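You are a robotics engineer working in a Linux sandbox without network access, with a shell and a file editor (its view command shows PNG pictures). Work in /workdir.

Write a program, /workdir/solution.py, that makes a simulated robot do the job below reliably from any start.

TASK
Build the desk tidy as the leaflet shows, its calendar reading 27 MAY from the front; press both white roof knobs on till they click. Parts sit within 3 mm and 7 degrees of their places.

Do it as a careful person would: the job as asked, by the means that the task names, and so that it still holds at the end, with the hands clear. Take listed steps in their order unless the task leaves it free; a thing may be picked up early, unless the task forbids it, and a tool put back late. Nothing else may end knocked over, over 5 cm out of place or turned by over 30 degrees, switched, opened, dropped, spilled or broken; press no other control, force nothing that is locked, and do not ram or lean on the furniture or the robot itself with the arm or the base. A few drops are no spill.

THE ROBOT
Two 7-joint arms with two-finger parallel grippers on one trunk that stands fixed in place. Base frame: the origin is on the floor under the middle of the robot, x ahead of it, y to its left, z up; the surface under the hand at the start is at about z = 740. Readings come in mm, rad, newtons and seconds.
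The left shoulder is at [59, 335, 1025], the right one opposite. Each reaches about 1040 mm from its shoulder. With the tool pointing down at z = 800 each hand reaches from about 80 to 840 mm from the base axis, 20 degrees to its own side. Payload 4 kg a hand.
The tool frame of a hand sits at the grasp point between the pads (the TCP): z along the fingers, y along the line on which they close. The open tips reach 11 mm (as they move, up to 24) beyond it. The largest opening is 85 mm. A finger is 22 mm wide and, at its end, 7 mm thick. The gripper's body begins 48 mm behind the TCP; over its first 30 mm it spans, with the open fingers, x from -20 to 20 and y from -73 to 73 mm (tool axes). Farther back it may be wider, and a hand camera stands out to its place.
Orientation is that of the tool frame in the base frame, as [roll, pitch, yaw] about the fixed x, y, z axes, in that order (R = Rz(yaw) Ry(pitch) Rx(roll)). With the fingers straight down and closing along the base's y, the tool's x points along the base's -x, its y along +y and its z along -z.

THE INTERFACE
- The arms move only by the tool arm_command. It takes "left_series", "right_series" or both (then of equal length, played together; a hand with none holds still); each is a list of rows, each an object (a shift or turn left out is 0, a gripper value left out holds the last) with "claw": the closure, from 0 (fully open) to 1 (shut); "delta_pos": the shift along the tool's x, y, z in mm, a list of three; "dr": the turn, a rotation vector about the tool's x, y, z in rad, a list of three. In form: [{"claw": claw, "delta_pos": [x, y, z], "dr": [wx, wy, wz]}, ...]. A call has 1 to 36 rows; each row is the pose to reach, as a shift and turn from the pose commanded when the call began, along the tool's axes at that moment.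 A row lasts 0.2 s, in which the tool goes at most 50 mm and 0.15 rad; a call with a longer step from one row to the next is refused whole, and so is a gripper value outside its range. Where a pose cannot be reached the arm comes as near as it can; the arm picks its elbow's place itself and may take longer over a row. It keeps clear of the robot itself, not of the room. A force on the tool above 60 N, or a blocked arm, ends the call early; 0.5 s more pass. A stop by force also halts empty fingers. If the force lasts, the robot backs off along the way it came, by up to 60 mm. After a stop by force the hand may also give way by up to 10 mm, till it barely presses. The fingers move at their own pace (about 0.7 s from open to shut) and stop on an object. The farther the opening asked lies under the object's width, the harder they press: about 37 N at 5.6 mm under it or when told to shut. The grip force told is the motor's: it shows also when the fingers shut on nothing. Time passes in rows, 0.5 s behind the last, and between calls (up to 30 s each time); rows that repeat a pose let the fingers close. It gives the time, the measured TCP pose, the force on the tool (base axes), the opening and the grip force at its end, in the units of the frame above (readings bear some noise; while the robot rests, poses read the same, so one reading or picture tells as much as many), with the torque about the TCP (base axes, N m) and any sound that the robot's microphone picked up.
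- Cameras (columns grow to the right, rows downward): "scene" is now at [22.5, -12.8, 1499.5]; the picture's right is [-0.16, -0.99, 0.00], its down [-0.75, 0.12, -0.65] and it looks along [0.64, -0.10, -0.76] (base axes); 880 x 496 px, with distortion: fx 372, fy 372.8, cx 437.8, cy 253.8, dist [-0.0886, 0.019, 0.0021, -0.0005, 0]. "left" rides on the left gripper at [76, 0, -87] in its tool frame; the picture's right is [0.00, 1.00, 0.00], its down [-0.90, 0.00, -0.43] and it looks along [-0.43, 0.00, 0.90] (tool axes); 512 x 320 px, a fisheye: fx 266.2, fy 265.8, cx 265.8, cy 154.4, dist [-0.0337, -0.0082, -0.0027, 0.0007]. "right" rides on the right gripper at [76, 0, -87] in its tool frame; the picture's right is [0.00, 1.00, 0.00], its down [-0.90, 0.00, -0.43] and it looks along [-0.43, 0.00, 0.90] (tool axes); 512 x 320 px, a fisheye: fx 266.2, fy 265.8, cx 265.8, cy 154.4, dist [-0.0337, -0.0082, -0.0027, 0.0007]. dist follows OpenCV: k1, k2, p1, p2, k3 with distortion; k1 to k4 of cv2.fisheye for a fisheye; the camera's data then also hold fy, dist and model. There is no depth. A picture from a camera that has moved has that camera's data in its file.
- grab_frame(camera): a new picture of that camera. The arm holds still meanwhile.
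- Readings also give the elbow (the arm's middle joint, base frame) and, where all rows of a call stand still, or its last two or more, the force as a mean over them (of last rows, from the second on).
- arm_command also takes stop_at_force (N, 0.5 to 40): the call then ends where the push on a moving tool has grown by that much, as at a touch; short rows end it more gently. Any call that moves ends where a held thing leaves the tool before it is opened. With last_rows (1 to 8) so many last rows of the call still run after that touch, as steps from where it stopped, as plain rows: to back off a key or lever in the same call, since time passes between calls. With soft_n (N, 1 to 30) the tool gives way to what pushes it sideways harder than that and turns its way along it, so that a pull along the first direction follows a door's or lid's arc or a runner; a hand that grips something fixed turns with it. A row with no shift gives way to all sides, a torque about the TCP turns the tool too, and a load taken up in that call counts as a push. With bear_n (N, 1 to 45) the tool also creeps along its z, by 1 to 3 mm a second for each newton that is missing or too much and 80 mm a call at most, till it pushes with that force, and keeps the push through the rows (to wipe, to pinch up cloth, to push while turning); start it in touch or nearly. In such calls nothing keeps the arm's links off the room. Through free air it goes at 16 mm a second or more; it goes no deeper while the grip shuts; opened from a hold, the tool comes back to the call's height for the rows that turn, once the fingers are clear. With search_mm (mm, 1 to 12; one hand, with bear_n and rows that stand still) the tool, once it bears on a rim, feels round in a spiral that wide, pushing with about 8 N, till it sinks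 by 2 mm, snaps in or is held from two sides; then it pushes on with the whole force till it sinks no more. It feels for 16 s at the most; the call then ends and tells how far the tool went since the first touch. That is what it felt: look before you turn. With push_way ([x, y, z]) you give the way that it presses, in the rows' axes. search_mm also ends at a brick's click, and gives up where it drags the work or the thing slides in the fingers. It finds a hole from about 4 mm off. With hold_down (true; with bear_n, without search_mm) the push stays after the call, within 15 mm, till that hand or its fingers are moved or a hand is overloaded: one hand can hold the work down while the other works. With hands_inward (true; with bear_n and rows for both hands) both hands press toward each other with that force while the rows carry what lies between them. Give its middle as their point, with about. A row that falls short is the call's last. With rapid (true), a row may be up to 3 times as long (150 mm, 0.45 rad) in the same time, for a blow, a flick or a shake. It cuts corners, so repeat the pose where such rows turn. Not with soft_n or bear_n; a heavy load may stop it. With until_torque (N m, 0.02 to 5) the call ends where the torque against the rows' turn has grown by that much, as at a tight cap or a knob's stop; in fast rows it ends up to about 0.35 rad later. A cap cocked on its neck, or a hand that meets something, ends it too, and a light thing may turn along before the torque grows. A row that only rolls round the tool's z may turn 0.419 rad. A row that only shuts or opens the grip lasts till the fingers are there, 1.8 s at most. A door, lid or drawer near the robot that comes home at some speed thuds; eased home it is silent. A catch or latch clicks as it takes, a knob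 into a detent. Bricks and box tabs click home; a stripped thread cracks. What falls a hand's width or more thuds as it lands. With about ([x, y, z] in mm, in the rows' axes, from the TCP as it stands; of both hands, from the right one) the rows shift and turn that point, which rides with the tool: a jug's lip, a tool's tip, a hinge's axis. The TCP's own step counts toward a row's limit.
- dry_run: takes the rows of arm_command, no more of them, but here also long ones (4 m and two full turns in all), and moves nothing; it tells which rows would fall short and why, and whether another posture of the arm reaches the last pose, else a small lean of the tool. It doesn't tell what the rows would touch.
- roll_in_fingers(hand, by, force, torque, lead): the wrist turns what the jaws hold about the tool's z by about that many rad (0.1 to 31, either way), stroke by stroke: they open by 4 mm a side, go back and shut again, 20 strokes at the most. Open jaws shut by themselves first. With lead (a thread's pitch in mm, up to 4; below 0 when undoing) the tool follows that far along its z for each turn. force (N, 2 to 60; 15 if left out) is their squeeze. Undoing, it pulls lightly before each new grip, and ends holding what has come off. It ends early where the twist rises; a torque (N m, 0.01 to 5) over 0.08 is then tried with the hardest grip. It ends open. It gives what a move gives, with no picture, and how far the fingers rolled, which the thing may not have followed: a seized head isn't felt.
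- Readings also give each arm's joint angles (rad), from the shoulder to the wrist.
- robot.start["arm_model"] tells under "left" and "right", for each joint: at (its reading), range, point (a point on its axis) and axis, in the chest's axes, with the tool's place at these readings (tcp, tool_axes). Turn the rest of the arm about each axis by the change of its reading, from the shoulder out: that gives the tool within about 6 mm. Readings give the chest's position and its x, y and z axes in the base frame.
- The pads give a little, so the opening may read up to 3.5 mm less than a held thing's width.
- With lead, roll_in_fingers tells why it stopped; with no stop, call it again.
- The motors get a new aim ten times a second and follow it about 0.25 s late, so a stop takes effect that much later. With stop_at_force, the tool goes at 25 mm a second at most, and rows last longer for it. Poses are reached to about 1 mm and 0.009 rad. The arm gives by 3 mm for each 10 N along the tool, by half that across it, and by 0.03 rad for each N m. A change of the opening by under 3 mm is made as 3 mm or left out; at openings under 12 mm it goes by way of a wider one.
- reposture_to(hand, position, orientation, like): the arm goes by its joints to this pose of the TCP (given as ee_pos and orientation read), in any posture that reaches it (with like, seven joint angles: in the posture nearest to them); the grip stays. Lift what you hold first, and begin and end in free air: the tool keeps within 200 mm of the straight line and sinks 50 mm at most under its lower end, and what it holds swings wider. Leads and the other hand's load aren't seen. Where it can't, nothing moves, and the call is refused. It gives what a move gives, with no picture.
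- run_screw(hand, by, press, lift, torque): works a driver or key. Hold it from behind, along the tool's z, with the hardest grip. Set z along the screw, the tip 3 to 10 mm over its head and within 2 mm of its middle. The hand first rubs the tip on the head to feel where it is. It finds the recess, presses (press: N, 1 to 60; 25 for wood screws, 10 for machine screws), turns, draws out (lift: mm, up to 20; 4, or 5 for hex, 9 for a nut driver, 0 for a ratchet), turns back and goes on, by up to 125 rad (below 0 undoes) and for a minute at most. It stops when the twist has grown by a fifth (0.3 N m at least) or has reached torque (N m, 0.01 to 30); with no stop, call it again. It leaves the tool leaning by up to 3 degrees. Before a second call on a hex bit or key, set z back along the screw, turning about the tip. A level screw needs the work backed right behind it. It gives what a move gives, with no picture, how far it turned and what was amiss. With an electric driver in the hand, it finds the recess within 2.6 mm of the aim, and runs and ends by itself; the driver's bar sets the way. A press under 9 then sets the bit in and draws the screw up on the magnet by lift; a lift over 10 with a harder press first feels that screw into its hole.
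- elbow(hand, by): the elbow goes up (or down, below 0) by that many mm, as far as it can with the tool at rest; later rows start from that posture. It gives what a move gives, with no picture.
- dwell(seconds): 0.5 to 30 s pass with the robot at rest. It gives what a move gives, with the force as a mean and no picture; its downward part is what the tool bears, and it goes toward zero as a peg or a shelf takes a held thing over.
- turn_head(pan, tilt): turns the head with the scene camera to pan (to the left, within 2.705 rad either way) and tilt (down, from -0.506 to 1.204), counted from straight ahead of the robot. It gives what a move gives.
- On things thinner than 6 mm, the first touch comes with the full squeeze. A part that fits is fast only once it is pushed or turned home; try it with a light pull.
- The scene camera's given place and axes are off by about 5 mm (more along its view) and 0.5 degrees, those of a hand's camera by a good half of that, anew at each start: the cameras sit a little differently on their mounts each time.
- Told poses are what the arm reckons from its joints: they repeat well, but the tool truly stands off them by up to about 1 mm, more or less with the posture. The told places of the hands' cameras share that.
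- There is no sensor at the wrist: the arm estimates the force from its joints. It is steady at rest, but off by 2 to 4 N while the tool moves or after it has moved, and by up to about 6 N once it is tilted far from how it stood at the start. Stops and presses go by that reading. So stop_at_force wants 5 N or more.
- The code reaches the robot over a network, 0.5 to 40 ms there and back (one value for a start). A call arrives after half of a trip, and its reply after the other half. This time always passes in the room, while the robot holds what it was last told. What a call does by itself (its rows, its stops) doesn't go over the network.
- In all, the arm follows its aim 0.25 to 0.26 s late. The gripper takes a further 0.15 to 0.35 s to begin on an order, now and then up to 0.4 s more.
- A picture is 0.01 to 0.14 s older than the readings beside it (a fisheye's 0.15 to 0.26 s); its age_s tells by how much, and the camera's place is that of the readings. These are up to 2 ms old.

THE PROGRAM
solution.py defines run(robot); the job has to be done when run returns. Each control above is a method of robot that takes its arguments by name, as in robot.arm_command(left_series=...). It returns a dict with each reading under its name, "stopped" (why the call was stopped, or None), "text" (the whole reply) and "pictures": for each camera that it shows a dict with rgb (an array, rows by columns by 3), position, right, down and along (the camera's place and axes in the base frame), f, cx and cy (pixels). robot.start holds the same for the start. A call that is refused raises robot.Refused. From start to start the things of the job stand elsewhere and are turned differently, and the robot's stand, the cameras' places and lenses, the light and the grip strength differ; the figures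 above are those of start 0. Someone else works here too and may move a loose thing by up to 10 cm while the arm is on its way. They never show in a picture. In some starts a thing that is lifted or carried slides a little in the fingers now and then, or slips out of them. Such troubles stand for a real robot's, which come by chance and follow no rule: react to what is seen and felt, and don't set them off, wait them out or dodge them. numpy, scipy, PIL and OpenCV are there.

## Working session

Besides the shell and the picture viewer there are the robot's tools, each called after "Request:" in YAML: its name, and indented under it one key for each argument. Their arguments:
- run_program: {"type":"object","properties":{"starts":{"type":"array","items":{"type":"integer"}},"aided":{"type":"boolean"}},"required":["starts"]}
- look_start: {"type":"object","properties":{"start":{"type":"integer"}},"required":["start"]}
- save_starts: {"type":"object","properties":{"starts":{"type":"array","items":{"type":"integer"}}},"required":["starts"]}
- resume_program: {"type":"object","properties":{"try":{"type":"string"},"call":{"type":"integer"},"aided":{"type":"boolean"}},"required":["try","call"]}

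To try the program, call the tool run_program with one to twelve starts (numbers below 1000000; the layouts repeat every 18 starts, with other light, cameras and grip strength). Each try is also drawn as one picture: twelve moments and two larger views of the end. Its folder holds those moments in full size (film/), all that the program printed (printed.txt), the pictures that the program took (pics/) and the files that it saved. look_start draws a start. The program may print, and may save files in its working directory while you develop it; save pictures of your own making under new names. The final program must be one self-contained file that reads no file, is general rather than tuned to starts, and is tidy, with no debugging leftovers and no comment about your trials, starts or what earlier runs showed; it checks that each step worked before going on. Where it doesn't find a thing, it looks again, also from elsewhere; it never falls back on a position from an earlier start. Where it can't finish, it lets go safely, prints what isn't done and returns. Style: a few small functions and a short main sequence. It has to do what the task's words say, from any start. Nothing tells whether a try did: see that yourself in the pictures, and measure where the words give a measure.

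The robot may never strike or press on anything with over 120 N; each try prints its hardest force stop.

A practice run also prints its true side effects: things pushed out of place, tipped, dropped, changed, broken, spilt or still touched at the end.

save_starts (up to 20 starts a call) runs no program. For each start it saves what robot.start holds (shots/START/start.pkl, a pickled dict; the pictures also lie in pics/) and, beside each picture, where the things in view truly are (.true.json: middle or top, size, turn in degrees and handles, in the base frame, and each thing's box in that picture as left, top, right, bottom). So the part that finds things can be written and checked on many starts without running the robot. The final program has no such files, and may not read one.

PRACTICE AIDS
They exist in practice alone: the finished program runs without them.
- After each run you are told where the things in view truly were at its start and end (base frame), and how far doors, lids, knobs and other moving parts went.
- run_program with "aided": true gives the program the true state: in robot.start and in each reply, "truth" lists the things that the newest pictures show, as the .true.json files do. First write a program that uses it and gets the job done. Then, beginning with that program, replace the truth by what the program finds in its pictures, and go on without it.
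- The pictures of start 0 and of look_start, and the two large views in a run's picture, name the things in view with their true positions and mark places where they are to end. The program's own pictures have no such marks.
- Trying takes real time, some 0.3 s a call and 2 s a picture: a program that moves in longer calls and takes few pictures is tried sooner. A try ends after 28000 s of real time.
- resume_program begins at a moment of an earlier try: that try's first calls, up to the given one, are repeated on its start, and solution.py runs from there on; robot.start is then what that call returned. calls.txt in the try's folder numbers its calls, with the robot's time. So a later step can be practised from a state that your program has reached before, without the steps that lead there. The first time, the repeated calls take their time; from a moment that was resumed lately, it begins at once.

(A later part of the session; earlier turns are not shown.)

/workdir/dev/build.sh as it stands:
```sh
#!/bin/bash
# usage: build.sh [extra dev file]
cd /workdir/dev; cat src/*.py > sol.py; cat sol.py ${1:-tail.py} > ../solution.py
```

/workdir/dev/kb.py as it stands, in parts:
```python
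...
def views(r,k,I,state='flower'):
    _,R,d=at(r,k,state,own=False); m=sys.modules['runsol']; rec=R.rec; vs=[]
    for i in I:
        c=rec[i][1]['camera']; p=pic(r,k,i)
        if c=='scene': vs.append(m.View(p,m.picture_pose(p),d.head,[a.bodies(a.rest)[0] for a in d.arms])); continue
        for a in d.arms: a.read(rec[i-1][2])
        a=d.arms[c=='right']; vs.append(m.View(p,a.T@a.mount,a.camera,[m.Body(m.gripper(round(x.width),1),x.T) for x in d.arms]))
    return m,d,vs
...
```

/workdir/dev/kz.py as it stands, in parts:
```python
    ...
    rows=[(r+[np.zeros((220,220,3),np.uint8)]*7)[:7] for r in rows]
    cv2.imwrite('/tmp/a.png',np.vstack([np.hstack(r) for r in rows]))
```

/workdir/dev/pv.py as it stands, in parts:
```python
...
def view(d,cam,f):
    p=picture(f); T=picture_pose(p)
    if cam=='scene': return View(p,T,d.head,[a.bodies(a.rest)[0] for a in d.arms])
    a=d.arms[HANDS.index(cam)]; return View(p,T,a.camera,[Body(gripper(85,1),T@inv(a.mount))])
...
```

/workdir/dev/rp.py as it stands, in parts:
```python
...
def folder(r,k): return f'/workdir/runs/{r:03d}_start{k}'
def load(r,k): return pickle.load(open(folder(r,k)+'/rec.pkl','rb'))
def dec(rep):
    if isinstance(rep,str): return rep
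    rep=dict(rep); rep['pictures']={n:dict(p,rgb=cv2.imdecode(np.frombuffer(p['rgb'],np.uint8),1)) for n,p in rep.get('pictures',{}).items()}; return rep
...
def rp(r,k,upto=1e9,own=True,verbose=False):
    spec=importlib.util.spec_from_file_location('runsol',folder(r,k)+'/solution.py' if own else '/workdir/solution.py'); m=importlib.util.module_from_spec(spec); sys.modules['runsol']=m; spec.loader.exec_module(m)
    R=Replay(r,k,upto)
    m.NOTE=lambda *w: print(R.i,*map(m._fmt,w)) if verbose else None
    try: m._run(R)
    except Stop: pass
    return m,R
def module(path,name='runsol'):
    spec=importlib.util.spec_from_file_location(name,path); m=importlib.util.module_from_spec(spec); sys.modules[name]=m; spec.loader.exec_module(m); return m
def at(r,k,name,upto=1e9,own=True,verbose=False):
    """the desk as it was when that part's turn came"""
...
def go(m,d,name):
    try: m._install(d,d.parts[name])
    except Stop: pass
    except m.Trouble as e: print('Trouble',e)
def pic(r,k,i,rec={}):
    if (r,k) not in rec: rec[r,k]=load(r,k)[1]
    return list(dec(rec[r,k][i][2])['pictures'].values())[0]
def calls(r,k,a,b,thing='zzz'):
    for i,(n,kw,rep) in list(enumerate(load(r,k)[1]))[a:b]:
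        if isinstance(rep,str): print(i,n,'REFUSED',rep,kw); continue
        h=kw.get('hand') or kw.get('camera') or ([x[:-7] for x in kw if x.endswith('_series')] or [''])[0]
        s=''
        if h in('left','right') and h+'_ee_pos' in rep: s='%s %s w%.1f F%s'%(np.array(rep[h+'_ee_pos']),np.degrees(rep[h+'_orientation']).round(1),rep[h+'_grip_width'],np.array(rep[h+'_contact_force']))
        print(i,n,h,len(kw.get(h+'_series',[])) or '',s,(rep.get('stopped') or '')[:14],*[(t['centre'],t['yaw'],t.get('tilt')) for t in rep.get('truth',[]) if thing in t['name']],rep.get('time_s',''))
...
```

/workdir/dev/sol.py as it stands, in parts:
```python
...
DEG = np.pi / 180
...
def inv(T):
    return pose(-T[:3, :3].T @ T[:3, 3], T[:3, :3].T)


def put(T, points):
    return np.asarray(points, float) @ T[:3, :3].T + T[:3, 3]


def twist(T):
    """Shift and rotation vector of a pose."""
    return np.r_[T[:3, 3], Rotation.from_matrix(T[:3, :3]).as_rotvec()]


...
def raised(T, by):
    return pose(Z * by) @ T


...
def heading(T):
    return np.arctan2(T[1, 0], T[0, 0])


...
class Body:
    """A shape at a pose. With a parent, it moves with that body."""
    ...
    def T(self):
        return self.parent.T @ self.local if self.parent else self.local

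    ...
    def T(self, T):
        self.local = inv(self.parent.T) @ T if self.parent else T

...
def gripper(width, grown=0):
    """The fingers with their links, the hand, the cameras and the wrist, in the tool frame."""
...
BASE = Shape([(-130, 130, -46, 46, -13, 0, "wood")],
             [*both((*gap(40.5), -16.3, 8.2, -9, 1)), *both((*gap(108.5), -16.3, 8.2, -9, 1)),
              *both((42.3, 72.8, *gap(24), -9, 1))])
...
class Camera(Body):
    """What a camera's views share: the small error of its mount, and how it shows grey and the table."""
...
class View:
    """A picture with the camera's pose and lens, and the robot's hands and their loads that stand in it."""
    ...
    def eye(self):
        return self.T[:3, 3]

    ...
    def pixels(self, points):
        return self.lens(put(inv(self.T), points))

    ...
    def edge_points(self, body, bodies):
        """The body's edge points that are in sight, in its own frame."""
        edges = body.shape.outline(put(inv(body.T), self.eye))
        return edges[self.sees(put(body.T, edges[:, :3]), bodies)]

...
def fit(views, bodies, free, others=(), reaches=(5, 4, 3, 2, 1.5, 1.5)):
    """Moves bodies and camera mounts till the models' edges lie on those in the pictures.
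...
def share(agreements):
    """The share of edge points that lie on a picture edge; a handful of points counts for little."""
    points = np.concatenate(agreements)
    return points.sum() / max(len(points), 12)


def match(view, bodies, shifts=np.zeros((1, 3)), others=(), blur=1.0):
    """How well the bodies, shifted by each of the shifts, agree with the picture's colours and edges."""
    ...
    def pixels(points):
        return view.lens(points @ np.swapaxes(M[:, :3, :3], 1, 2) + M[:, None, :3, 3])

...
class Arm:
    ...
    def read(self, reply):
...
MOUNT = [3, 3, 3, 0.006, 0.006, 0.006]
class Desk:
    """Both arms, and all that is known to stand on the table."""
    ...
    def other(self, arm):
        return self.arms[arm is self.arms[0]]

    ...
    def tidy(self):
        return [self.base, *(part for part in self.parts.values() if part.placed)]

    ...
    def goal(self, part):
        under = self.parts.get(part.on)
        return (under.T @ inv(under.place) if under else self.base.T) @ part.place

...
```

```bash
cd /workdir/dev && cat util.py | head -60; cat > t38.py <<'E'
from rp import *
m,R,d=at(27,322,'shelf',668)
go(m,d,'shelf')
print(R.frames.keys())
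fr=R.frames['set_in']; views=fr['views']; part=d.parts['shelf']
print(m.twist(m.inv(d.goal(part))@part.T))
calls(27,322,660,672,'shelf')
pickle.dump(None,open('/tmp/x.pkl','wb'))
arm=fr['arm']; w=d.other(arm)
def over(view,bodies,z=3):
    im=cv2.resize(np.clip(view.rgb,0,255).astype(np.uint8),None,fx=z,fy=z,interpolation=cv2.INTER_CUBIC)
    for b,c in bodies:
        e=view.edge_points(b,[x for x,_ in bodies]); uv=(view.pixels(m.put(b.T,e[:,:3]))+0.5)*z-0.5
        for p in uv: cv2.circle(im,tuple(np.round(p).astype(int)),1,c,-1)
    return im
v=views[-1]; v.loads=()
bs=[(part,(255,0,0))]+[(b,(0,0,255)) for b in d.tidy()]
a=over(v,bs)
p=pic(27,322,667); print(R.rec[667][1], R.rec[665][1])
v2=m.View(p,w.T@w.mount,w.camera,v.hands,())
b=over(v2,bs)
cv2.imwrite('/tmp/a.png',np.vstack([a[200:900,300:1300],b[150:850,300:1300]])[...,::-1])
E
rm -f /tmp/a.png; python3 t38.py
```

```text
import sys,json,glob,os
sys.path.insert(0,'/workdir/dev')
from lib0 import *
def load(f):
    j=json.load(open(f[:-4]+'.json')); j['rgb']=cv2.imread(f)[...,::-1].copy(); return Cam(j)
def tri(cams,uvs):
    A=np.zeros((3,3));b=np.zeros(3)
    for c,uv in zip(cams,uvs):
        d=c.ray(uv)[0];M=np.eye(3)-np.outer(d,d);A+=M;b+=M@c.pos
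    P=np.linalg.solve(A,b)
    return P,max(np.linalg.norm(c.project(P)-uv) for c,uv in zip(cams,uvs))
def rect(c,O,ex,ey,w,h,s,interp=cv2.INTER_CUBIC):
    u,v=np.meshgrid(np.arange(int(w*s))/s,np.arange(int(h*s))/s)
    P=np.array(O)+u[...,None]*np.array(ex)+v[...,None]*np.array(ey)
    m=c.project(P).astype(np.float32)
    return cv2.remap(c.rgb,m[...,0],m[...,1],interp),m
def save(f,im): cv2.imwrite(f,np.ascontiguousarray(np.clip(im,0,255).astype(np.uint8)[...,::-1]))
def data(k):
    D=pickle.load(open(f'/workdir/runs/008_start{k}/data.pkl','rb'))
    for v in D.values():
        for p in v: p['rgb']=cv2.imdecode(np.frombuffer(p['rgb'],np.uint8),1)
    return D
KS=[0,1,2,3,4,5,6,7,8,9,11]
shelf: it slipped out of the fingers
dict_keys(['move', 'lower', 'set_in', 'deliver', 'attempt', '<lambda>', 'persist', 'install', 'go', '<module>'])
[ 1.37 -6.1  92.34  0.   -0.01  0.  ]
660 grab_frame right    ([459.0, 25.0, 889.0], -88.0, 0) 
661 dwell     ([459.0, 25.0, 889.0], -88.0, 0) 1190.5
662 grab_frame left    ([459.0, 25.0, 889.0], -88.0, 0) 
663 arm_command right 1 [471.7  17.9 918.1] [-180.     0.2   90.9] w6.1 F[-0.3  2.1 -0.2]  ([461.0, 21.0, 889.0], -89.0, 0) 1191.5
664 dwell     ([461.0, 21.0, 889.0], -89.0, 0) 1192.5
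665 grab_frame right    ([461.0, 21.0, 889.0], -89.0, 0) 
666 dwell     ([461.0, 21.0, 889.0], -89.0, 0) 1194.0
667 grab_frame left    ([461.0, 21.0, 889.0], -89.0, 0) 
668 arm_command right 2 [471.5  18.5 920.3] [180.   -0.2  90.9] w6.1 F[-0.2  1.5 -1. ]  ([461.0, 22.0, 891.0], -89.0, 0) 1195.3
669 arm_command right 36 [472.   19.4 897.8] [179.9   0.   90.9] w6.1 F[-1.1  0.7  0.4] stopped in row ([461.0, 22.0, 869.0], -89.0, 3) 1198.5
670 dwell     ([461.0, 22.0, 869.0], -89.0, 3) 1199.5
671 grab_frame right    ([461.0, 22.0, 869.0], -89.0, 3) 
{'camera': 'left'} {'camera': 'right'}
```

View /tmp/a.png

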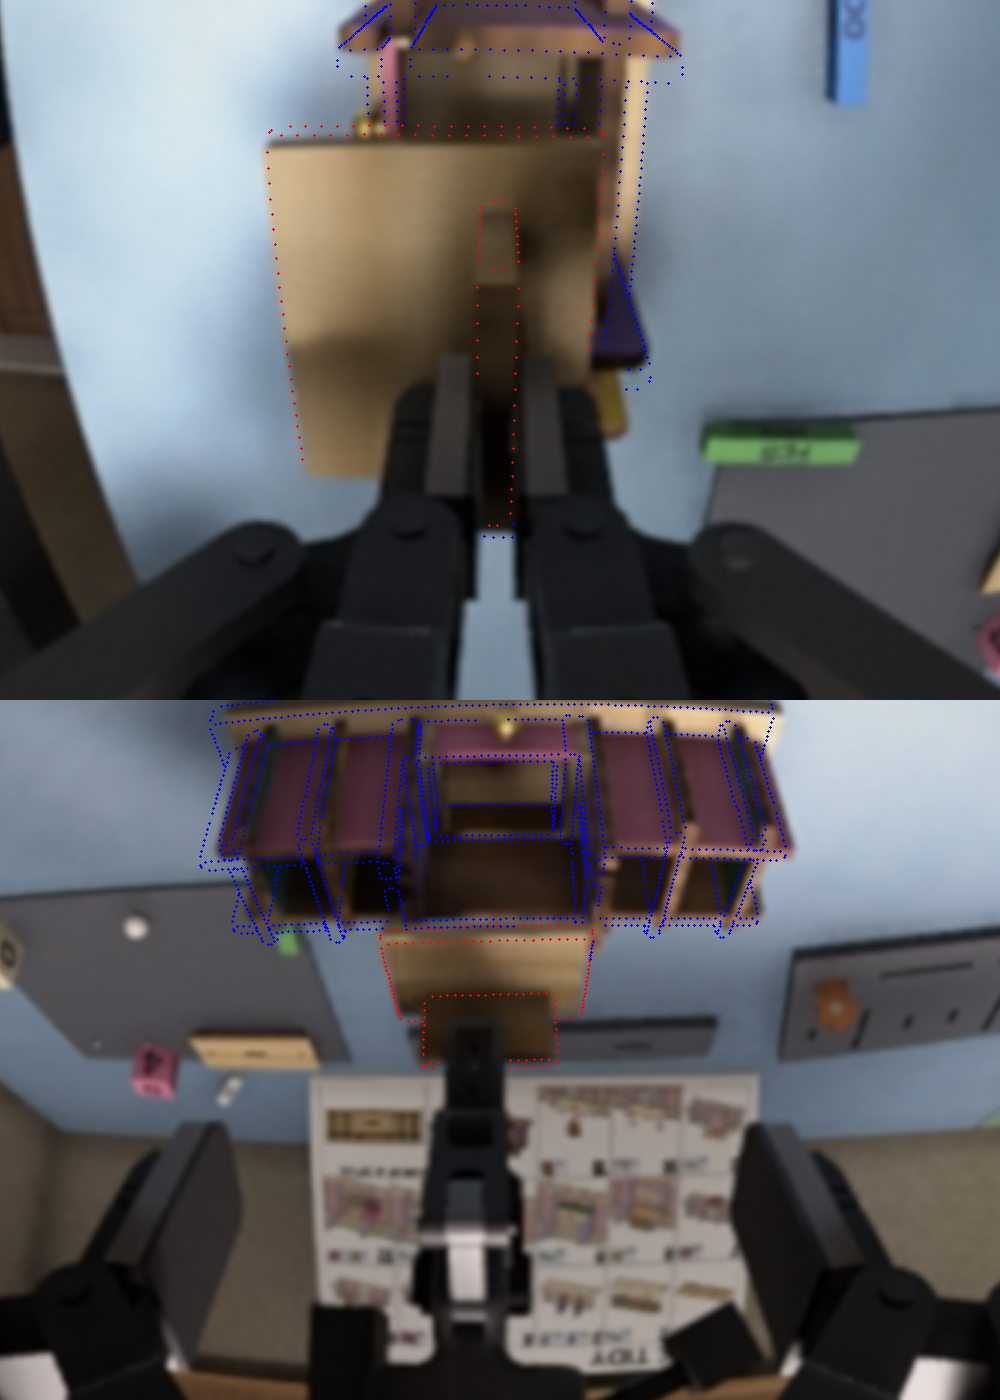

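```bash
cd /workdir/dev && cat > t38.py <<'E'
from rp import *
import sys
for upto in (652,655,658,664,668):
    m,R,d=at(27,322,'shelf',upto,verbose=upto==668)
    go(m,d,'shelf'); part=d.parts['shelf']
    print(upto,'base',d.base.T[:3,3],np.degrees(m.heading(d.base.T)),'shelf',part.middle, [ (t['name'],t['centre'],t['yaw']) for t in R.rec[upto-1][2].get('truth',[]) if 'base' in t['name'] or 'shelf' in t['name']])
calls(27,322,646,664,'base')
E
python3 t38.py; grep -n "tidy" /workdir/runs/027_start322/log.txt | sed -n 1,400p | awk -F@ '{split($1,a,":"); if (a[2]>560 && a[2]<700) print}' | cut -c1-200
```

```text
shelf: it slipped out of the fingers
652 base [472.99  24.62 756.63] -89.23697484404967 shelf [457.37  24.57 909.55] [('desk tidy base', [475.0, 29.0, 746.0], -90.0), ('calendar shelf', [458.0, 27.0, 907.0], -89.0)]
shelf: it slipped out of the fingers
655 base [473.83  23.43 756.69] -88.72088717666338 shelf [408.07  24.37 919.15] [('desk tidy base', [475.0, 29.0, 746.0], -90.0), ('calendar shelf', [408.0, 27.0, 917.0], -89.0)]
shelf: it slipped out of the fingers
658 base [473.83  23.43 756.69] -88.72088717666338 shelf [458.41  23.35 891.97] [('desk tidy base', [475.0, 29.0, 746.0], -90.0), ('calendar shelf', [459.0, 25.0, 889.0], -88.0)]
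shelf: it slipped out of the fingers
664 base [473.86  22.89 756.4 ] -88.72139318790445 shelf [459.3   22.65 891.88] [('desk tidy base', [475.0, 29.0, 746.0], -90.0), ('calendar shelf', [461.0, 21.0, 889.0], -89.0)]
617 settle shelf 0.92 0.90 0.95 [ 477.65 -205.3   760.08] [-0. -0.  1.]
617 plan shelf right slack 0.00 w 5.90 final True tilts [0. 0.]
620 settle shelf 0.88 0.75 0.95 [ 478.23 -205.2   760.37] [-0. -0.  1.]
623 grip 5.90 6.10
627 MISHAP it slipped out of the fingers
shelf: it slipped out of the fingers
631 blobs (1.19,489,-152) (0.31,384,-2) (0.12,597,-224)
634 locate 2.53
637 locate 2.32
640 locate 2.32
640 settle shelf 0.84 0.82 0.86 [ 483.75 -148.06  759.2 ] [-0. -0.  1.]
640 plan shelf right slack -30.00 w 5.90 final True tilts [0. 0.]
643 settle shelf 0.77 0.61 0.89 [ 483.76 -148.53  759.36] [-0.  0.  1.]
646 grip 5.90 6.10
655 tidy 0.51 [0.7 0.6 0.4 0.2 0.2 0.  0.6 0.  0.6 0.3 0.8] [473.83  23.43 756.69] -88.72
661 tidy 0.51 [0.7 0.6 0.3 0.2 0.1 0.1 0.6 0.  0.7 0.3 0.7] [473.86  22.89 756.4 ] -88.72
663 held [0.28 0.51 0.62] 0.92 [-3.88 -0.23 -0.87 -0.03 -0.38 -0.67]
666 tidy 0.53 [0.7 0.6 0.3 0.2 0.3 0.1 0.6 0.  0.7 0.3 0.8] [473.85  23.32 756.28] -88.75
668 held [0.62 0.61 0.61] 0.91 [ 0. -0. -0.  0. -0. -0.]
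668 base [473.85  23.32 756.28] -88.74643564542171 shelf [459.1   22.6  891.67] [('desk tidy base', [475.0, 29.0, 746.0], -90.0), ('calendar shelf', [461.0, 21.0, 889.0], -89.0)]
646 arm_command right 3 [ 491.6 -141.3  797.4] [-180.    -0.1  134.9] w6.1 F[-1.4 -0.4 -0.6]  ([475.0, 29.0, 746.0], -90.0, 0) 1165.8
647 arm_command right 5 [ 491.5 -140.6  885.7] [179.8  -0.3 134.8] w6.1 F[-0.2  1.6  0.7]  ([475.0, 29.0, 746.0], -90.0, 0) 1167.4
648 reposture_to right  [ 492.2 -140.8  910.9] [179.8  -0.2 134.7] w6.1 F[-1.8  0.3 -0.1]  ([475.0, 29.0, 746.0], -90.0, 0) 1168.5
649 reposture_to right  [468.6  23.7 935.7] [179.9   0.2  90.9] w6.1 F[-0.9 -0.1  0.5]  ([475.0, 29.0, 746.0], -90.0, 0) 1172.3
650 dwell     ([475.0, 29.0, 746.0], -90.0, 0) 1173.4
651 grab_frame right    ([475.0, 29.0, 746.0], -90.0, 0) 
652 arm_command right 2 [419.   23.3 945.8] [179.8   0.2  91. ] w6.1 F[0.7 0.9 0. ]  ([475.0, 29.0, 746.0], -90.0, 0) 1174.4
653 dwell     ([475.0, 29.0, 746.0], -90.0, 0) 1175.4
654 grab_frame right    ([475.0, 29.0, 746.0], -90.0, 0) 
655 arm_command right 6 [469.9  22.4 918.4] [-180.     0.3   91.4] w6.1 F[-1.2  0.4  0.4]  ([475.0, 29.0, 746.0], -90.0, 0) 1177.5
656 reposture_to left  [ 210.4  409.9 1050.6] [179.9   0.2  -0.2] w84.8 F[-0.7 -0.7 -0.1]  ([475.0, 29.0, 746.0], -90.0, 0) 1180.9
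657 reposture_to left  [ 260.1   91.8 1002.5] [-179.8   36.6  179.8] w84.8 F[-0.6 -0.5  0.5]  ([475.0, 29.0, 746.0], -90.0, 0) 1186.7
658 reposture_to left  [ 318.4   23.1 1002. ] [179.8  36.4 179.9] w84.8 F[-3.2 -1.2 -0.7]  ([475.0, 29.0, 746.0], -90.0, 0) 1188.0
659 dwell     ([475.0, 29.0, 746.0], -90.0, 0) 1189.0
660 grab_frame right    ([475.0, 29.0, 746.0], -90.0, 0) 
661 dwell     ([475.0, 29.0, 746.0], -90.0, 0) 1190.5
662 grab_frame left    ([475.0, 29.0, 746.0], -90.0, 0) 
663 arm_command right 1 [471.7  17.9 918.1] [-180.     0.2   90.9] w6.1 F[-0.3  2.1 -0.2]  ([475.0, 29.0, 746.0], -90.0, 0) 1191.5
181:586@1047 tidy 0.69 [0.6 0.7 0.6 0.7 0.7 0.6 1.  0.9 0.8 0.7] [473.54  22.74 756.42] -88.95
182:590@1054 tidy 0.71 [0.6 0.7 0.7 0.6 0.6 0.7 1.  0.9 0.8 0.7] [473.64  22.75 756.44] -88.94
186:609@1088 tidy 0.74 [0.9 0.8 0.5 0.8 0.6 0.6 0.9 0.6 0.6 0.8] [472.99  24.62 756.63] -89.24
204:655@1175 tidy 0.51 [0.7 0.6 0.4 0.2 0.2 0.  0.6 0.  0.6 0.3 0.8] [473.83  23.43 756.69] -88.72
205:661@1189 tidy 0.51 [0.7 0.6 0.3 0.2 0.1 0.1 0.6 0.  0.7 0.3 0.7] [473.86  22.89 756.4 ] -88.72
207:666@1192 tidy 0.53 [0.7 0.6 0.3 0.2 0.3 0.1 0.6 0.  0.7 0.3 0.8] [473.85  23.32 756.28] -88.75
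210:672@1200 tidy 0.54 [0.7 0.7 0.3 0.2 0.3 0.3 0.6 0.  0.7 0.  0.5] [473.75  22.98 755.8 ] -88.75
213:678@1205 tidy 0.50 [0.7 0.7 0.3 0.1 0.3 0.4 0.6 0.  0.5 0.  0.6] [473.85  23.15 755.74] -88.69
216:684@1211 tidy 0.48 [0.8 0.7 0.3 0.1 0.2 0.5 0.7 0.  0.4 0.  0.4] [473.84  23.17 755.69] -88.69
219:690@1217 tidy 0.45 [0.7 0.6 0.2 0.1 0.3 0.4 0.6 0.  0.3 0.  0.5] [473.97  22.77 755.2 ] -88.58
222:696@1224 tidy 0.45 [0.8 0.6 0.3 0.1 0.3 0.3 0.6 0.  0.3 0.  0.3] [473.82  22.87 755.13] -88.57
```

```bash
cd /workdir/dev && cat > t39.py <<'E'
from rp import *
import re
def hist(r,k):
    rec=load(r,k)[1]; out=[]; part=''
    for line in open(folder(r,k)+'/log.txt'):
        if '=====' in line: part=line.split('===== ')[1].strip()
        m=re.match(r'(\d+)@\d+ tidy (\S+) \[(.*)\] \[(.*)\] (\S+)',line)
        if m:
            i=int(m[1]); t=[t for t in rec[i-1][2].get('truth',[]) if 'tidy base' in t['name']]
            if t:
                p=np.array(m[4].split(),float); out.append((i,part,float(m[2]),p[0]-t[0]['centre'][0],p[1]-t[0]['centre'][1],p[2]-753,(float(m[5])-t[0]['yaw']+90)%180-90,t[0]['centre'],t[0].get('tilt')))
    return out
if __name__=='__main__':
  if len(sys.argv)>2:
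    for h in hist(int(sys.argv[1]),int(sys.argv[2])): print(h[0],h[1],np.array(h[2:7]),*h[7:])
  else:
    for f in sorted(glob.glob('/workdir/runs/02[3-7]_start*')):
        r,k=map(int,re.findall(r'(\d+)_start(\d+)',f)[0])
        try: h=hist(r,k)
        except Exception as e: continue
        h=[x for x in h if x[1] and x[1]!='back wall']
        if not h: continue
        a=np.array([x[2:7] for x in h]); print(r,k,len(h),'share',np.percentile(a[:,0],[0,10,50]),'xy',np.percentile(np.hypot(a[:,1],a[:,2]),[50,90,100]),'z',np.percentile(a[:,3],[0,50,100]))
E
python3 t39.py; python3 t39.py 27 322 | head -64 | cut -c1-120
```

```text
27 306 68 share [0.6  0.74 0.82] xy [0.72 1.08 1.49] z [-1.63 -0.55  0.54]
27 307 23 share [0.09 0.76 0.84] xy [ 0.53  1.18 31.38] z [-1.17 -0.43  0.25]
27 309 41 share [0.66 0.7  0.74] xy [0.54 0.85 1.24] z [-1.93 -0.39  0.68]
27 311 53 share [0.73 0.74 0.79] xy [0.76 1.28 1.78] z [-2.23 -0.87  0.16]
27 313 63 share [0.66 0.72 0.79] xy [0.85 1.18 1.89] z [-2.51 -0.86  1.01]
27 314 55 share [0.78 0.79 0.84] xy [0.82 1.28 1.52] z [-1.35 -0.47  0.64]
27 316 37 share [0.78 0.8  0.84] xy [0.94 1.3  1.36] z [-0.83 -0.19  1.72]
27 318 150 share [0.72 0.78 0.81] xy [0.51 1.17 1.79] z [-0.55 -0.12  0.69]
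27 319 55 share [0.67 0.73 0.79] xy [0.59 1.31 1.65] z [-2.28 -0.42  0.62]
27 320 186 share [0.52 0.71 0.76] xy [0.51 1.37 2.1 ] z [-3.71 -0.89 -0.09]
27 322 44 share [0.3  0.45 0.76] xy [ 1.21  7.07 39.75] z [-1.94 -0.04  4.5 ]
27 323 59 share [0.7  0.74 0.78] xy [1.27 1.71 2.15] z [-2.68 -0.99 -0.22]
19  [ 0.97 -0.16  0.74 -0.25 -0.07] [452.0, 224.0, 746.0] 0
19  [ 0.8  -0.11  0.74 -0.22 -0.21] [452.0, 224.0, 746.0] 0
35  [ 0.79 -1.05 -0.17  2.51  1.05] [452.0, 224.0, 746.0] 0
35  [ 0.65 -1.02 -0.14  2.57  1.13] [452.0, 224.0, 746.0] 0
101 back wall [ 0.89 -1.25  1.93  3.92  0.86] [452.0, 224.0, 746.0] 0
105 back wall [ 0.91 -1.36  1.77  3.81  0.84] [452.0, 224.0, 746.0] 0
110 back wall [ 0.9  -1.47  1.65  3.82  0.88] [452.0, 224.0, 746.0] 0
116 back wall [ 0.97 -1.6   1.61  3.55  0.93] [452.0, 224.0, 746.0] 0
126 back wall [ 0.93 -1.09  1.79  3.19  0.92] [452.0, 224.0, 746.0] 0
143 back wall [ 0.91 -0.71  0.23 -0.38 -0.26] [474.0, 22.0, 746.0] 0
165 left tall wall [ 0.79 -0.56  0.59 -1.33 -0.29] [474.0, 22.0, 746.0] 0
169 left tall wall [ 0.78 -0.63  0.42 -1.53 -0.22] [474.0, 22.0, 746.0] 0
180 left tall wall [ 0.82 -0.84  0.62 -1.03 -0.15] [474.0, 22.0, 746.0] 0
203 right tall wall [ 0.86 -0.45  0.88 -0.8  -0.28] [474.0, 22.0, 746.0] 0
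207 right tall wall [ 0.86 -0.43  0.83 -0.89 -0.36] [474.0, 22.0, 746.0] 0
218 right tall wall [ 0.88 -0.23  0.79 -0.61 -0.21] [474.0, 22.0, 746.0] 0
308 left end wall [ 0.78  0.52 -1.87  3.52  0.55] [474.0, 22.0, 746.0] 0
312 left end wall [ 0.78  0.29 -1.74  3.55  0.61] [474.0, 22.0, 746.0] 0
317 left end wall [ 0.8   0.26 -1.57  3.7   0.67] [474.0, 22.0, 746.0] 0
328 left end wall [ 0.84  0.57 -1.32  3.46  0.89] [474.0, 22.0, 746.0] 0
353 right end wall [ 0.76 -0.46  1.13 -1.32 -0.27] [474.0, 22.0, 746.0] 0
357 right end wall [ 0.75 -0.55  1.12 -1.24 -0.24] [474.0, 22.0, 746.0] 0
368 right end wall [ 0.83 -0.49  1.18 -0.81 -0.29] [474.0, 22.0, 746.0] 0
392 left front panel [ 0.79  0.01  0.29 -0.81 -0.15] [474.0, 22.0, 746.0] 0
398 left front panel [ 0.81  0.    0.21 -1.16 -0.16] [474.0, 22.0, 746.0] 0
409 left front panel [ 0.82 -0.31  0.23 -0.37 -0.35] [474.0, 22.0, 746.0] 0
435 right front panel [ 0.74  0.18  0.94 -1.81 -0.14] [474.0, 22.0, 746.0] 0
441 right front panel [ 0.77  0.    1.01 -1.94 -0.19] [474.0, 22.0, 746.0] 0
452 right front panel [ 0.82 -0.09  1.19 -1.02 -0.19] [474.0, 22.0, 746.0] 0
478 left divider [ 0.76 -0.49  0.45 -0.78 -0.15] [474.0, 22.0, 746.0] 0
482 left divider [ 0.76 -0.59  0.22 -1.05 -0.16] [474.0, 22.0, 746.0] 0
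487 left divider [ 0.76 -0.58 -0.03 -1.2  -0.12] [474.0, 22.0, 746.0] 0
498 left divider [ 0.81 -0.16  0.05 -0.96 -0.03] [474.0, 22.0, 746.0] 0
523 right divider [ 0.8  -0.22  0.64 -0.35 -0.22] [474.0, 22.0, 746.0] 0
527 right divider [ 0.8  -0.21  0.75 -0.5  -0.21] [474.0, 22.0, 746.0] 0
538 right divider [ 0.8  -0.27  0.86 -0.38 -0.14] [474.0, 22.0, 746.0] 0
586 drawer [ 0.69 -0.46  0.74  3.42  1.05] [474.0, 22.0, 746.0] 0
590 drawer [ 0.71 -0.36  0.75  3.44  1.06] [474.0, 22.0, 746.0] 0
609 drawer [ 0.74 -1.01  2.62  3.63  0.76] [474.0, 22.0, 746.0] 0
655 shelf [ 0.51 -1.17 -5.57  3.69  1.28] [475.0, 29.0, 746.0] 0
661 shelf [ 0.51 -1.14 -6.11  3.4   1.28] [475.0, 29.0, 746.0] 0
666 shelf [ 0.53 -1.15 -5.68  3.28  1.25] [475.0, 29.0, 746.0] 0
672 shelf [ 0.54 -1.25 -6.02  2.8   1.25] [475.0, 29.0, 746.0] 0
678 shelf [ 0.5  -1.15 -5.85  2.74  1.31] [475.0, 29.0, 746.0] 0
684 shelf [ 0.48 -1.16 -5.83  2.69  1.31] [475.0, 29.0, 746.0] 0
690 shelf [ 0.45 -1.03 -6.23  2.2   1.42] [475.0, 29.0, 746.0] 0
696 shelf [ 0.45 -1.18 -6.13  2.13  1.43] [475.0, 29.0, 746.0] 0
702 shelf [ 0.46 -1.58 -2.68  4.5   0.25] [475.0, 25.0, 746.0] 0
708 shelf [ 0.54 -0.1  -1.02  1.18  0.68] [474.0, 26.0, 746.0] 0
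714 shelf [ 0.55  1.13 -7.3   0.49 -0.36] [473.0, 33.0, 746.0] 0
720 shelf [  0.35   0.36 -17.21   0.94  -0.77] [473.0, 43.0, 746.0] 0
726 shelf [  0.32   0.83 -25.74   2.07   0.19] [471.0, 50.0, 746.0] 0
732 shelf [  0.32   3.1  -35.59   1.93   0.84] [469.0, 59.0, 746.0] 0
738 shelf [  0.3    5.6  -39.35   0.28   1.82] [468.0, 63.0, 746.0] 0
```

```bash
cd /workdir/dev && grep -h "mount" /workdir/runs/027_start*/log.txt | cut -c1-120; sed -n 1,8p /workdir/runs/027_start322/log.txt | cut -c1-160; for k in 306 307 309 311 313 314 316 318 319 320 322 323; do sed -n 1,7p /workdir/runs/027_start$k/log.txt | grep tidy | awk '{printf "%s ", $3}'; echo; done
```

```text
19@69 mount left 5 [ 2.48  1.91  0.63 -0.18  0.24 -0.17]
35@104 mount right 5 [-1.25 -0.13  0.44  0.23  0.24  0.01]
19@66 mount left 5 [ 2.02  1.56  1.1  -0.12  0.31 -0.19]
35@103 mount right 5 [ 0.39 -0.56  1.7  -0.03 -0.1   0.38]
19@69 mount left 5 [ 2.65  0.26 -0.3   0.11  0.23  0.14]
35@105 mount right 5 [ 1.99  0.3  -2.9  -0.48 -0.25  0.02]
19@68 mount left 5 [4.53 0.01 2.66 0.11 0.38 0.34]
35@103 mount right 5 [-0.53  2.43  4.93 -0.19  0.3  -0.5 ]
19@67 mount left 5 [-1.09  0.44 -0.12 -0.21  0.09 -0.05]
35@107 mount right 5 [ 1.54  2.41 -1.33  0.08  0.01  0.05]
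19@65 mount left 5 [ 0.68  1.92 -0.93 -0.36 -0.23 -0.01]
35@102 mount right 5 [ 0.66  4.79 -0.28 -0.26  0.38 -0.67]
19@64 mount left 5 [ 0.46  0.66  0.1   0.07  0.24 -0.01]
35@101 mount right 5 [-0.67  2.43 -1.9   0.25  0.12  0.63]
19@69 mount left 5 [ 3.58 -1.69 -5.93  0.14  0.1   0.01]
35@102 mount right 5 [ 3.69  0.98  5.42 -0.01 -0.03 -0.09]
19@67 mount left 5 [-3.95  3.42 -4.45 -0.28  0.35 -0.37]
35@104 mount right 5 [-1.64  1.72 -2.56  0.06  0.11 -0.24]
19@65 mount left 5 [ 1.28 -2.24 -0.58  0.02 -0.46  0.26]
53@142 mount right 5 [ 2.14  3.93  6.35 -0.22  0.14 -0.15]
19@64 mount left 5 [ 1.79  0.33 -9.31 -0.26  0.19 -0.07]
35@105 mount right 5 [-2.24 -0.41 -7.84 -0.01  0.63 -1.18]
19@68 mount left 5 [ 2.13  3.8   1.6  -0.31 -0.25  0.14]
35@104 mount right 5 [ 0.75  0.79  5.81 -0.41 -0.09 -0.07]
19@64 tidy 0.97 [1.] [451.84 224.74 752.75] 58.93
19@64 tidy 0.80 [0.8] [451.89 224.74 752.78] -121.21
19@64 mount left 5 [ 1.79  0.33 -9.31 -0.26  0.19 -0.07]
35@105 tidy 0.79 [0.8] [450.95 223.83 755.51] 60.05
35@105 tidy 0.65 [0.7] [450.98 223.86 755.57] -119.87
35@105 mount right 5 [-2.24 -0.41 -7.84 -0.01  0.63 -1.18]
35@105 DROPS {np.str_('back wall'): 0.5878519623335949, np.str_('left end wall'): -1}
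35@105 ===== back wall
0.90 0.74 0.87 0.70 
0.92 0.74 0.87 0.72 
0.72 0.90 0.90 0.73 
0.72 0.91 0.85 0.68 
0.68 0.84 0.89 0.73 
0.79 0.99 0.90 0.73 
0.91 0.76 0.78 0.61 
0.69 0.84 0.83 0.66 
0.96 0.78 0.88 0.73 
0.59 0.72 0.10 0.11 0.76 0.93 
0.97 0.80 0.79 0.65 
0.90 0.74 0.88 0.71 
```

```bash
cd /workdir/dev && cat > t40.py <<'E'
from rp import *
m,R=rp(27,322,35+1)
d=R.frames['run']['desk']
calls(27,322,19,36,'tidy base')
arm=d.arms[1]
views=[]
for i in range(19,36):
    n,kw,rep=R.rec[i]
    if n=='grab_frame':
        arm.read(R.rec[i-1][2]); views.append(m.View(pic(27,322,i),arm.T@arm.mount,arm.camera,[m.Body(m.gripper(85,1),arm.T)],()))
def over(view,bodies,z=3):
    im=cv2.resize(np.clip(view.rgb,0,255).astype(np.uint8),None,fx=z,fy=z,interpolation=cv2.INTER_CUBIC)
    for b,c in bodies:
        e=view.edge_points(b,[x for x,_ in bodies]); uv=(view.pixels(m.put(b.T,e[:,:3]))+0.5)*z-0.5
        for p in uv: cv2.circle(im,tuple(np.round(p).astype(int)),1,c,-1)
    c=uv.mean(0).astype(int); im=np.pad(im,((400,400),(400,400),(0,0))); return im[c[1]+400-300:c[1]+400+300,c[0]+400-350:c[0]+400+350]
ims=[over(v,[(d.base,(255,0,0))]) for v in views]; ims+= [ims[0]*0]*(6-len(ims))
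print(d.base.T)
cv2.imwrite('/tmp/a.png',np.vstack([np.hstack(ims[:3]),np.hstack(ims[3:])])[...,::-1])
E
rm -f /tmp/a.png; python3 t40.py
```

```text
Traceback (most recent call last):
  File "/workdir/dev/t40.py", line 2, in <module>
    m,R=rp(27,322,35+1)
        ~~^^^^^^^^^^^^^
  File "/workdir/dev/rp.py", line 31, in rp
    try: m._run(R)
         ~~~~~~^^^
  File "/workdir/runs/027_start322/solution.py", line 2287, in run
    build(desk)
    ~~~~~^^^^^^
  File "/workdir/runs/027_start322/solution.py", line 2445, in build
    _build(desk)
    ~~~~~~^^^^^^
  File "/workdir/runs/027_start322/solution.py", line 2263, in build
    install(desk, part)
    ~~~~~~~^^^^^^^^^^^^
  File "/workdir/runs/027_start322/solution.py", line 2339, in install
    _L["states"][part.name] = len(_L["rec"]), _state(desk)
                                  ~~^^^^^^^
KeyError: 'rec'
```

View /tmp/a.png

```text
The path /tmp/a.png does not exist. Please provide a valid path.
```

```bash
cd /workdir/dev && sed -i 's/^m,R=rp(27,322,35+1)/m,R,d=at(27,322,"back wall")/; /^d=R.frames/d' t40.py; rm -f /tmp/a.png; python3 t40.py | cut -c1-130
```

```text
19 reposture_to left  [ 210.2  410.2 1050.2] [179.9   0.    0.2] w85.3 F[ 2.1 -0.9  1.7]  ([452.0, 224.0, 746.0], 59.0, 0) 72.2
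20 reposture_to right  [410.5 209.6 871.1] [-179.9    7.5 -159.8] w85.3 F[-1.   1.  -1.2]  ([452.0, 224.0, 746.0], 59.0, 0) 78.6
21 dwell     ([452.0, 224.0, 746.0], 59.0, 0) 79.6
22 grab_frame right    ([452.0, 224.0, 746.0], 59.0, 0) 
23 reposture_to right  [498.4 150.3 845.8] [-143.9  -37.2   60.8] w85.3 F[-1.3  2.   1.8]  ([452.0, 224.0, 746.0], 59.0, 0) 83.8
24 dwell     ([452.0, 224.0, 746.0], 59.0, 0) 84.8
25 grab_frame right    ([452.0, 224.0, 746.0], 59.0, 0) 
26 reposture_to right  [401.3 225.9 869.4] [164.1   3.8 132.7] w85.3 F[-0.9 -0.1 -0.2]  ([452.0, 224.0, 746.0], 59.0, 0) 89.3
27 dwell     ([452.0, 224.0, 746.0], 59.0, 0) 90.3
28 grab_frame right    ([452.0, 224.0, 746.0], 59.0, 0) 
29 reposture_to right  [491.  193.6 869.6] [-164.3    4.     6.8] w85.3 F[-1.6  1.1  0.1]  ([452.0, 224.0, 746.0], 59.0, 0) 95.9
30 dwell     ([452.0, 224.0, 746.0], 59.0, 0) 96.9
31 grab_frame right    ([452.0, 224.0, 746.0], 59.0, 0) 
32 reposture_to right  [443.8 181.8 872.1] [ 179.9    7.7 -100. ] w85.3 F[ 0.1  1.3 -0.3]  ([452.0, 224.0, 746.0], 59.0, 0) 103.6
33 dwell     ([452.0, 224.0, 746.0], 59.0, 0) 104.6
34 grab_frame right    ([452.0, 224.0, 746.0], 59.0, 0) 
35 reposture_to right  [701.6  20.5 919.6] [-157.3   17.2 -112. ] w85.3 F[-0.6  0.3 -0.8]  ([452.0, 224.0, 746.0], 59.0, 0) 107.4
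[[  0.5   -0.87   0.   450.95]
 [  0.87   0.5    0.   223.83]
 [ -0.     0.     1.   755.51]
 [  0.     0.     0.     1.  ]]
```

View /tmp/a.png

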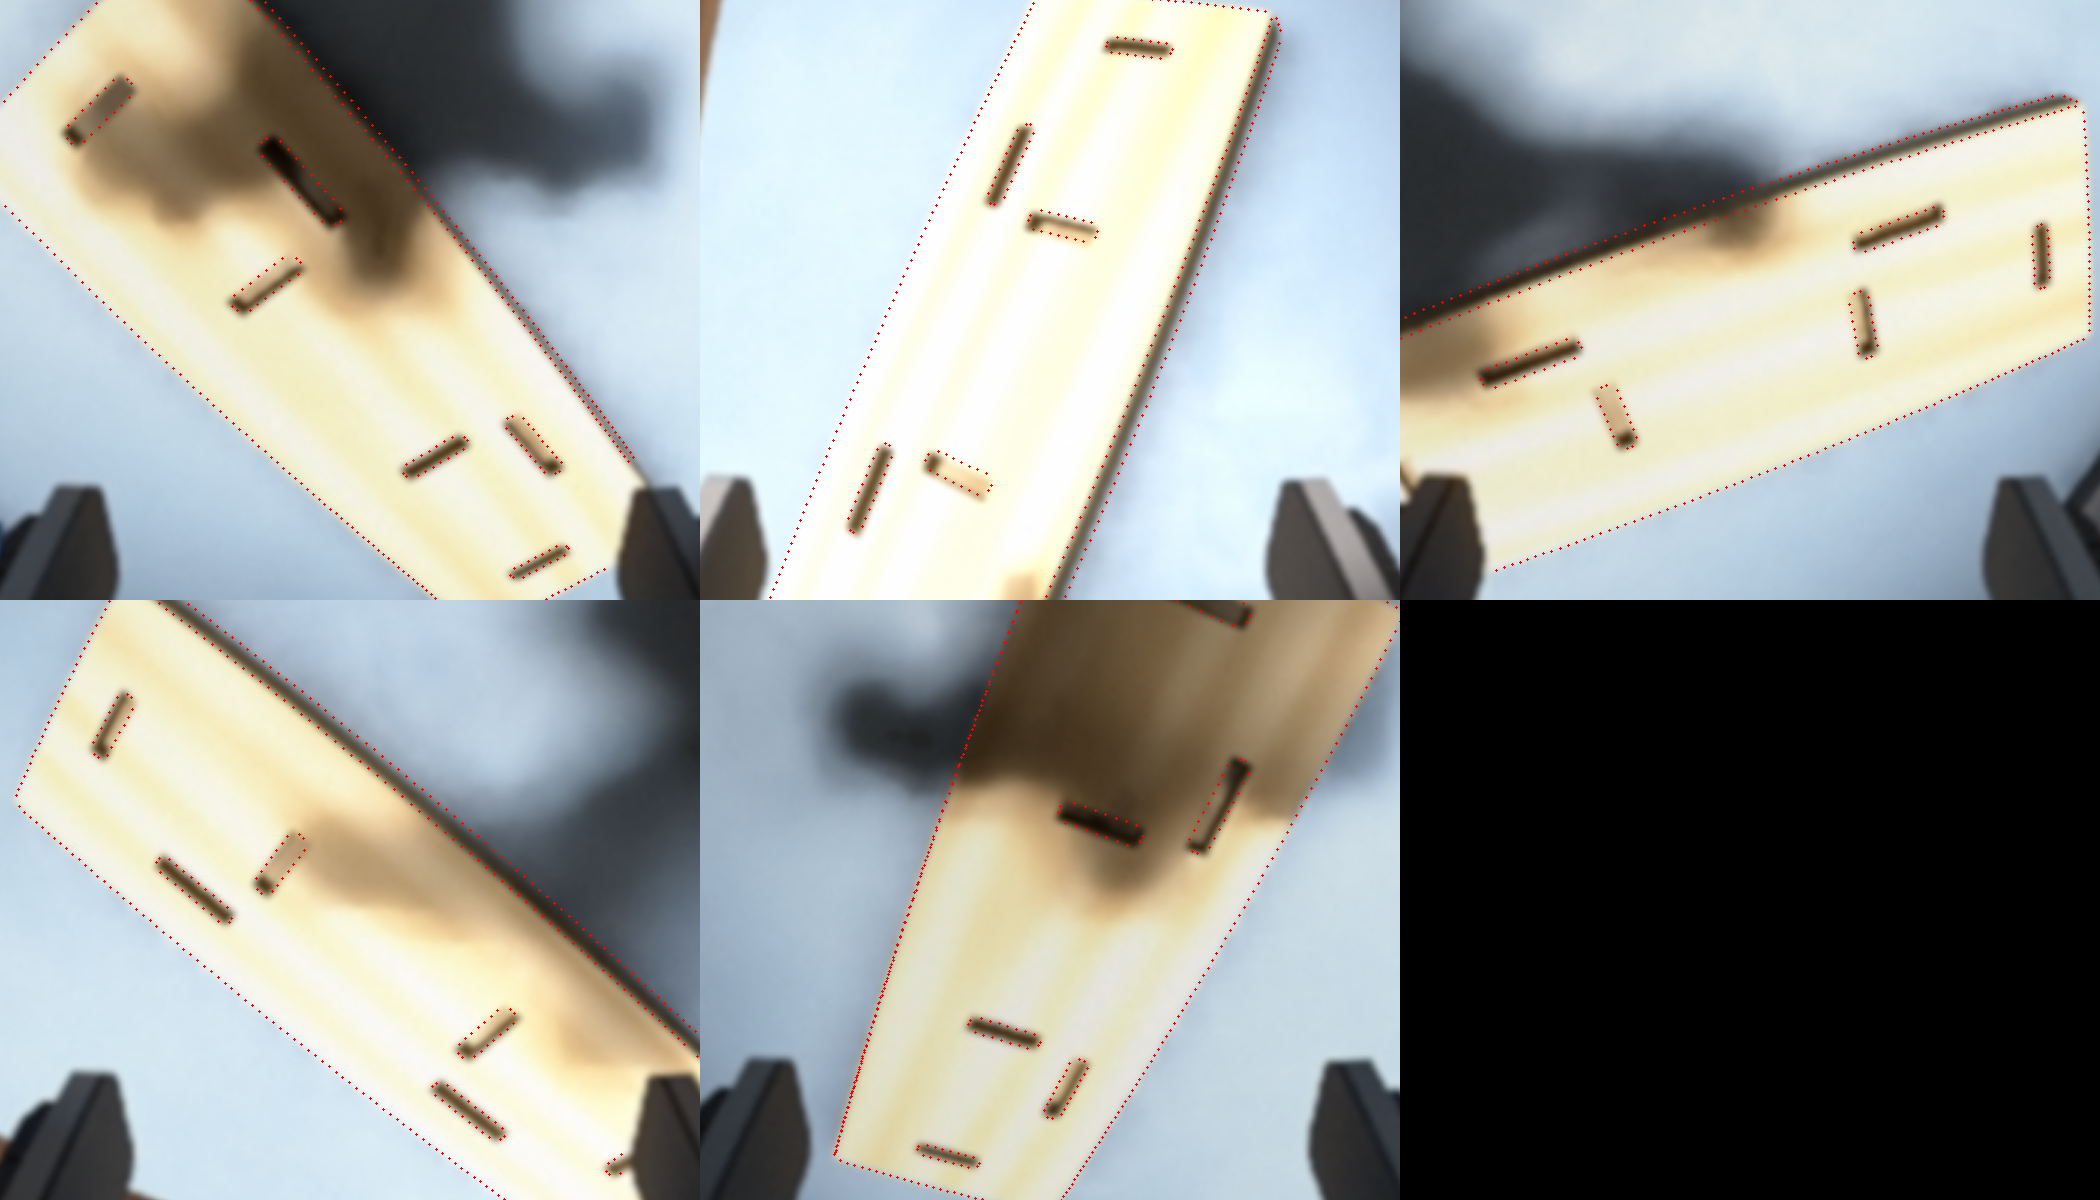

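```bash
cd /workdir/dev && cat > t41.py <<'E'
# calibration variants on recorded views
from rp import *
import re,copy
m=module('/workdir/dev/sol.py')
def data():
    for f in sorted(glob.glob('/workdir/runs/0[12]*_start*')):
        r,k=map(int,re.findall(r'(\d+)_start(\d+)',f)[0])
        if not os.path.exists(f+'/log.txt') or not os.path.exists(f+'/states.pkl'): continue
        L=[l for l in open(f+'/log.txt') if ' mount ' in l]
        if len(L)!=2: continue
        ends=[int(l.split('@')[0]) for l in L]
        start,rec=load(r,k)
        st=pickle.load(open(f+'/states.pkl','rb'))[0]
        if 'back wall' not in st: continue
        t=[t for t in rec[ends[1]-1][2].get('truth',[]) if 'tidy base' in t['name']]
        yield r,k,start,rec,ends,st['back wall'][1],t[0] if t else None
out=[]
for r,k,start,rec,ends,state,t in data():
    fake=types.SimpleNamespace(dwell=lambda seconds:start,start=start)
    d=m.Desk(fake)
    for n,T in state['bodies'].items(): getattr(d,n).local=T
    sets=[]
    for j,(arm,e) in enumerate(zip(d.arms,ends)):
        arm.camera.local,arm.camera.grey,arm.camera.bright=state['cams'][j+1]
        idx=[i for i in range(e) if rec[i][0]=='grab_frame' and rec[i][1]['camera']==arm.name][-5:]
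        vs=[]
        for i in idx:
            for a in d.arms: a.read(rec[i-1][2])
            p=list(dec(rec[i][2])['pictures'].values())[0]
            vs.append((p,arm.T@arm.mount,[m.Body(m.gripper(85,1),a.T).T for a in d.arms]))
        sets.append(vs)
    out.append((r,k,sets,state,t))
pickle.dump(out,open('/tmp/cal.pkl','wb')); print(len(out),[ (o[0],o[1]) for o in out if o[4] is None])
E
./build.sh /dev/null; python3 t41.py
```

```text
43 []
```

```bash
cd /workdir/dev && cat > t42.py <<'E'
from rp import *
import copy
m=module('/workdir/dev/sol.py'); from runsol import *
D=pickle.load(open('/tmp/cal.pkl','rb'))
def setup(sets,state):
    cams=[Camera(),Camera()]; V=[]
    for j in (0,1):
        cams[j].local,cams[j].grey,cams[j].bright=state['cams'][j+1]
        V.append([View(p,T,cams[j],[Body(gripper(85,1),H) for H in hs]) for p,T,hs in sets[j]])
    return cams,V,Body(BASE,state['bodies']['base'])
def err(base,t): return [*(base.T[:2,3]-t['centre'][:2]),base.T[2,3]-753,(np.degrees(heading(base.T))-t['yaw']+90)%180-90]
def variant(name,cams,V,base):
    if name=='old': return None
    base.T=raised(base.T,753-base.T[2,3])
    if name=='joint':
        free={base:[4,4,0.01,1e-4,1e-4,0.04],**{c:MOUNT for c in cams}}
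        return share(fit(V[0]+V[1],[base],free,(),(6,5,4,3,2,1.5,1.5)))
    if name=='sepz':
        for c,v in zip(cams,V): e=share(fit(v,[base],{base:[4,4,0.01,1e-4,1e-4,0.04],c:MOUNT},(),(6,5,4,3,2,1.5,1.5)))
        return e
    if name.startswith('tight'):
        s=float(name[5:])
        for c in cams: c.local=np.eye(4)
        free={base:[4,4,0.01,1e-4,1e-4,0.04],**{c:np.array([3,3,5,.005,.005,.005])/s for c in cams}}
        return share(fit(V[0]+V[1],[base],free,(),(12,10,8,6,5,4,3,2,1.5,1.5)))
names=sys.argv[1:]
for name in names:
    E=[];M=[];S=[]
    for r,k,sets,state,t in D:
        cams,V,base=setup(sets,state); S.append(variant(name,cams,V,base) or 0)
        E.append(err(base,t)); M.append([twist(c.T)/[1,1,1,DEG,DEG,DEG] for c in cams])
    E=np.array(E);M=np.array(M)
    print(name,'mean',E.mean(0),'sd',E.std(0),'max',abs(E).max(0),'share',np.percentile(S,[0,50]),'\n   mount mean',M.mean((0,1)),'sd',M.std((0,1)),'max',abs(M).max((0,1)))
    pickle.dump((E,M),open(f'/tmp/cal_{name}.pkl','wb'))
E
nproc; (python3 t42.py old sepz joint & python3 t42.py tight1 tight10 tight20 & wait)
```

```text
2
old mean [0.09 0.12 0.09 0.11] sd [0.53 0.41 0.59 0.45] max [1.42 1.28 2.51 1.05] share [0. 0.] 
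   mount mean [ 0.33  0.93 -0.62 -0.05  0.11 -0.11] sd [2.11 1.8  3.85 0.21 0.23 0.28] max [ 6.25  5.86 11.17  0.49  0.63  1.18]
sepz mean [0.08 0.14 0.   0.08] sd [0.53 0.41 0.   0.46] max [1.3  1.25 0.01 0.9 ] share [0.75 0.9 ] 
   mount mean [ 0.41  0.94 -0.61 -0.04  0.09 -0.1 ] sd [2.09 1.85 3.78 0.22 0.23 0.28] max [ 6.39  6.15 11.31  0.51  0.7   0.71]
joint mean [0.19 0.08 0.   0.08] sd [0.39 0.35 0.   0.52] max [1.2  1.06 0.01 1.23] share [0.57 0.86] 
   mount mean [ 0.52  0.87 -0.61 -0.05  0.08 -0.07] sd [2.18 1.89 3.77 0.23 0.25 0.34] max [ 6.42  6.04 11.28  0.61  0.61  0.92]
tight1 mean [ 0.19  0.08 -0.    0.04] sd [0.4  0.35 0.   0.49] max [1.21 1.07 0.01 1.05] share [0.56 0.86] 
   mount mean [ 0.58  0.87 -0.61 -0.05  0.06 -0.04] sd [2.11 1.88 3.76 0.22 0.23 0.29] max [ 6.3   6.12 11.28  0.58  0.57  0.88]
tight10 mean [ 0.17  0.09 -0.    0.  ] sd [0.4  0.35 0.   0.37] max [1.26 1.22 0.01 0.64] share [0.56 0.85] 
   mount mean [ 0.69  0.92 -0.56 -0.03  0.03 -0.  ] sd [1.77 1.78 3.53 0.08 0.07 0.06] max [ 5.    6.27 10.68  0.24  0.22  0.23]
tight20 mean [ 0.16  0.09 -0.    0.01] sd [0.46 0.44 0.   0.36] max [1.25 1.72 0.02 0.61] share [0.49 0.76] 
   mount mean [ 0.62  0.77 -0.18 -0.03  0.02  0.  ] sd [1.57 1.52 2.3  0.06 0.06 0.01] max [4.6  4.24 5.59 0.16 0.18 0.05]
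```

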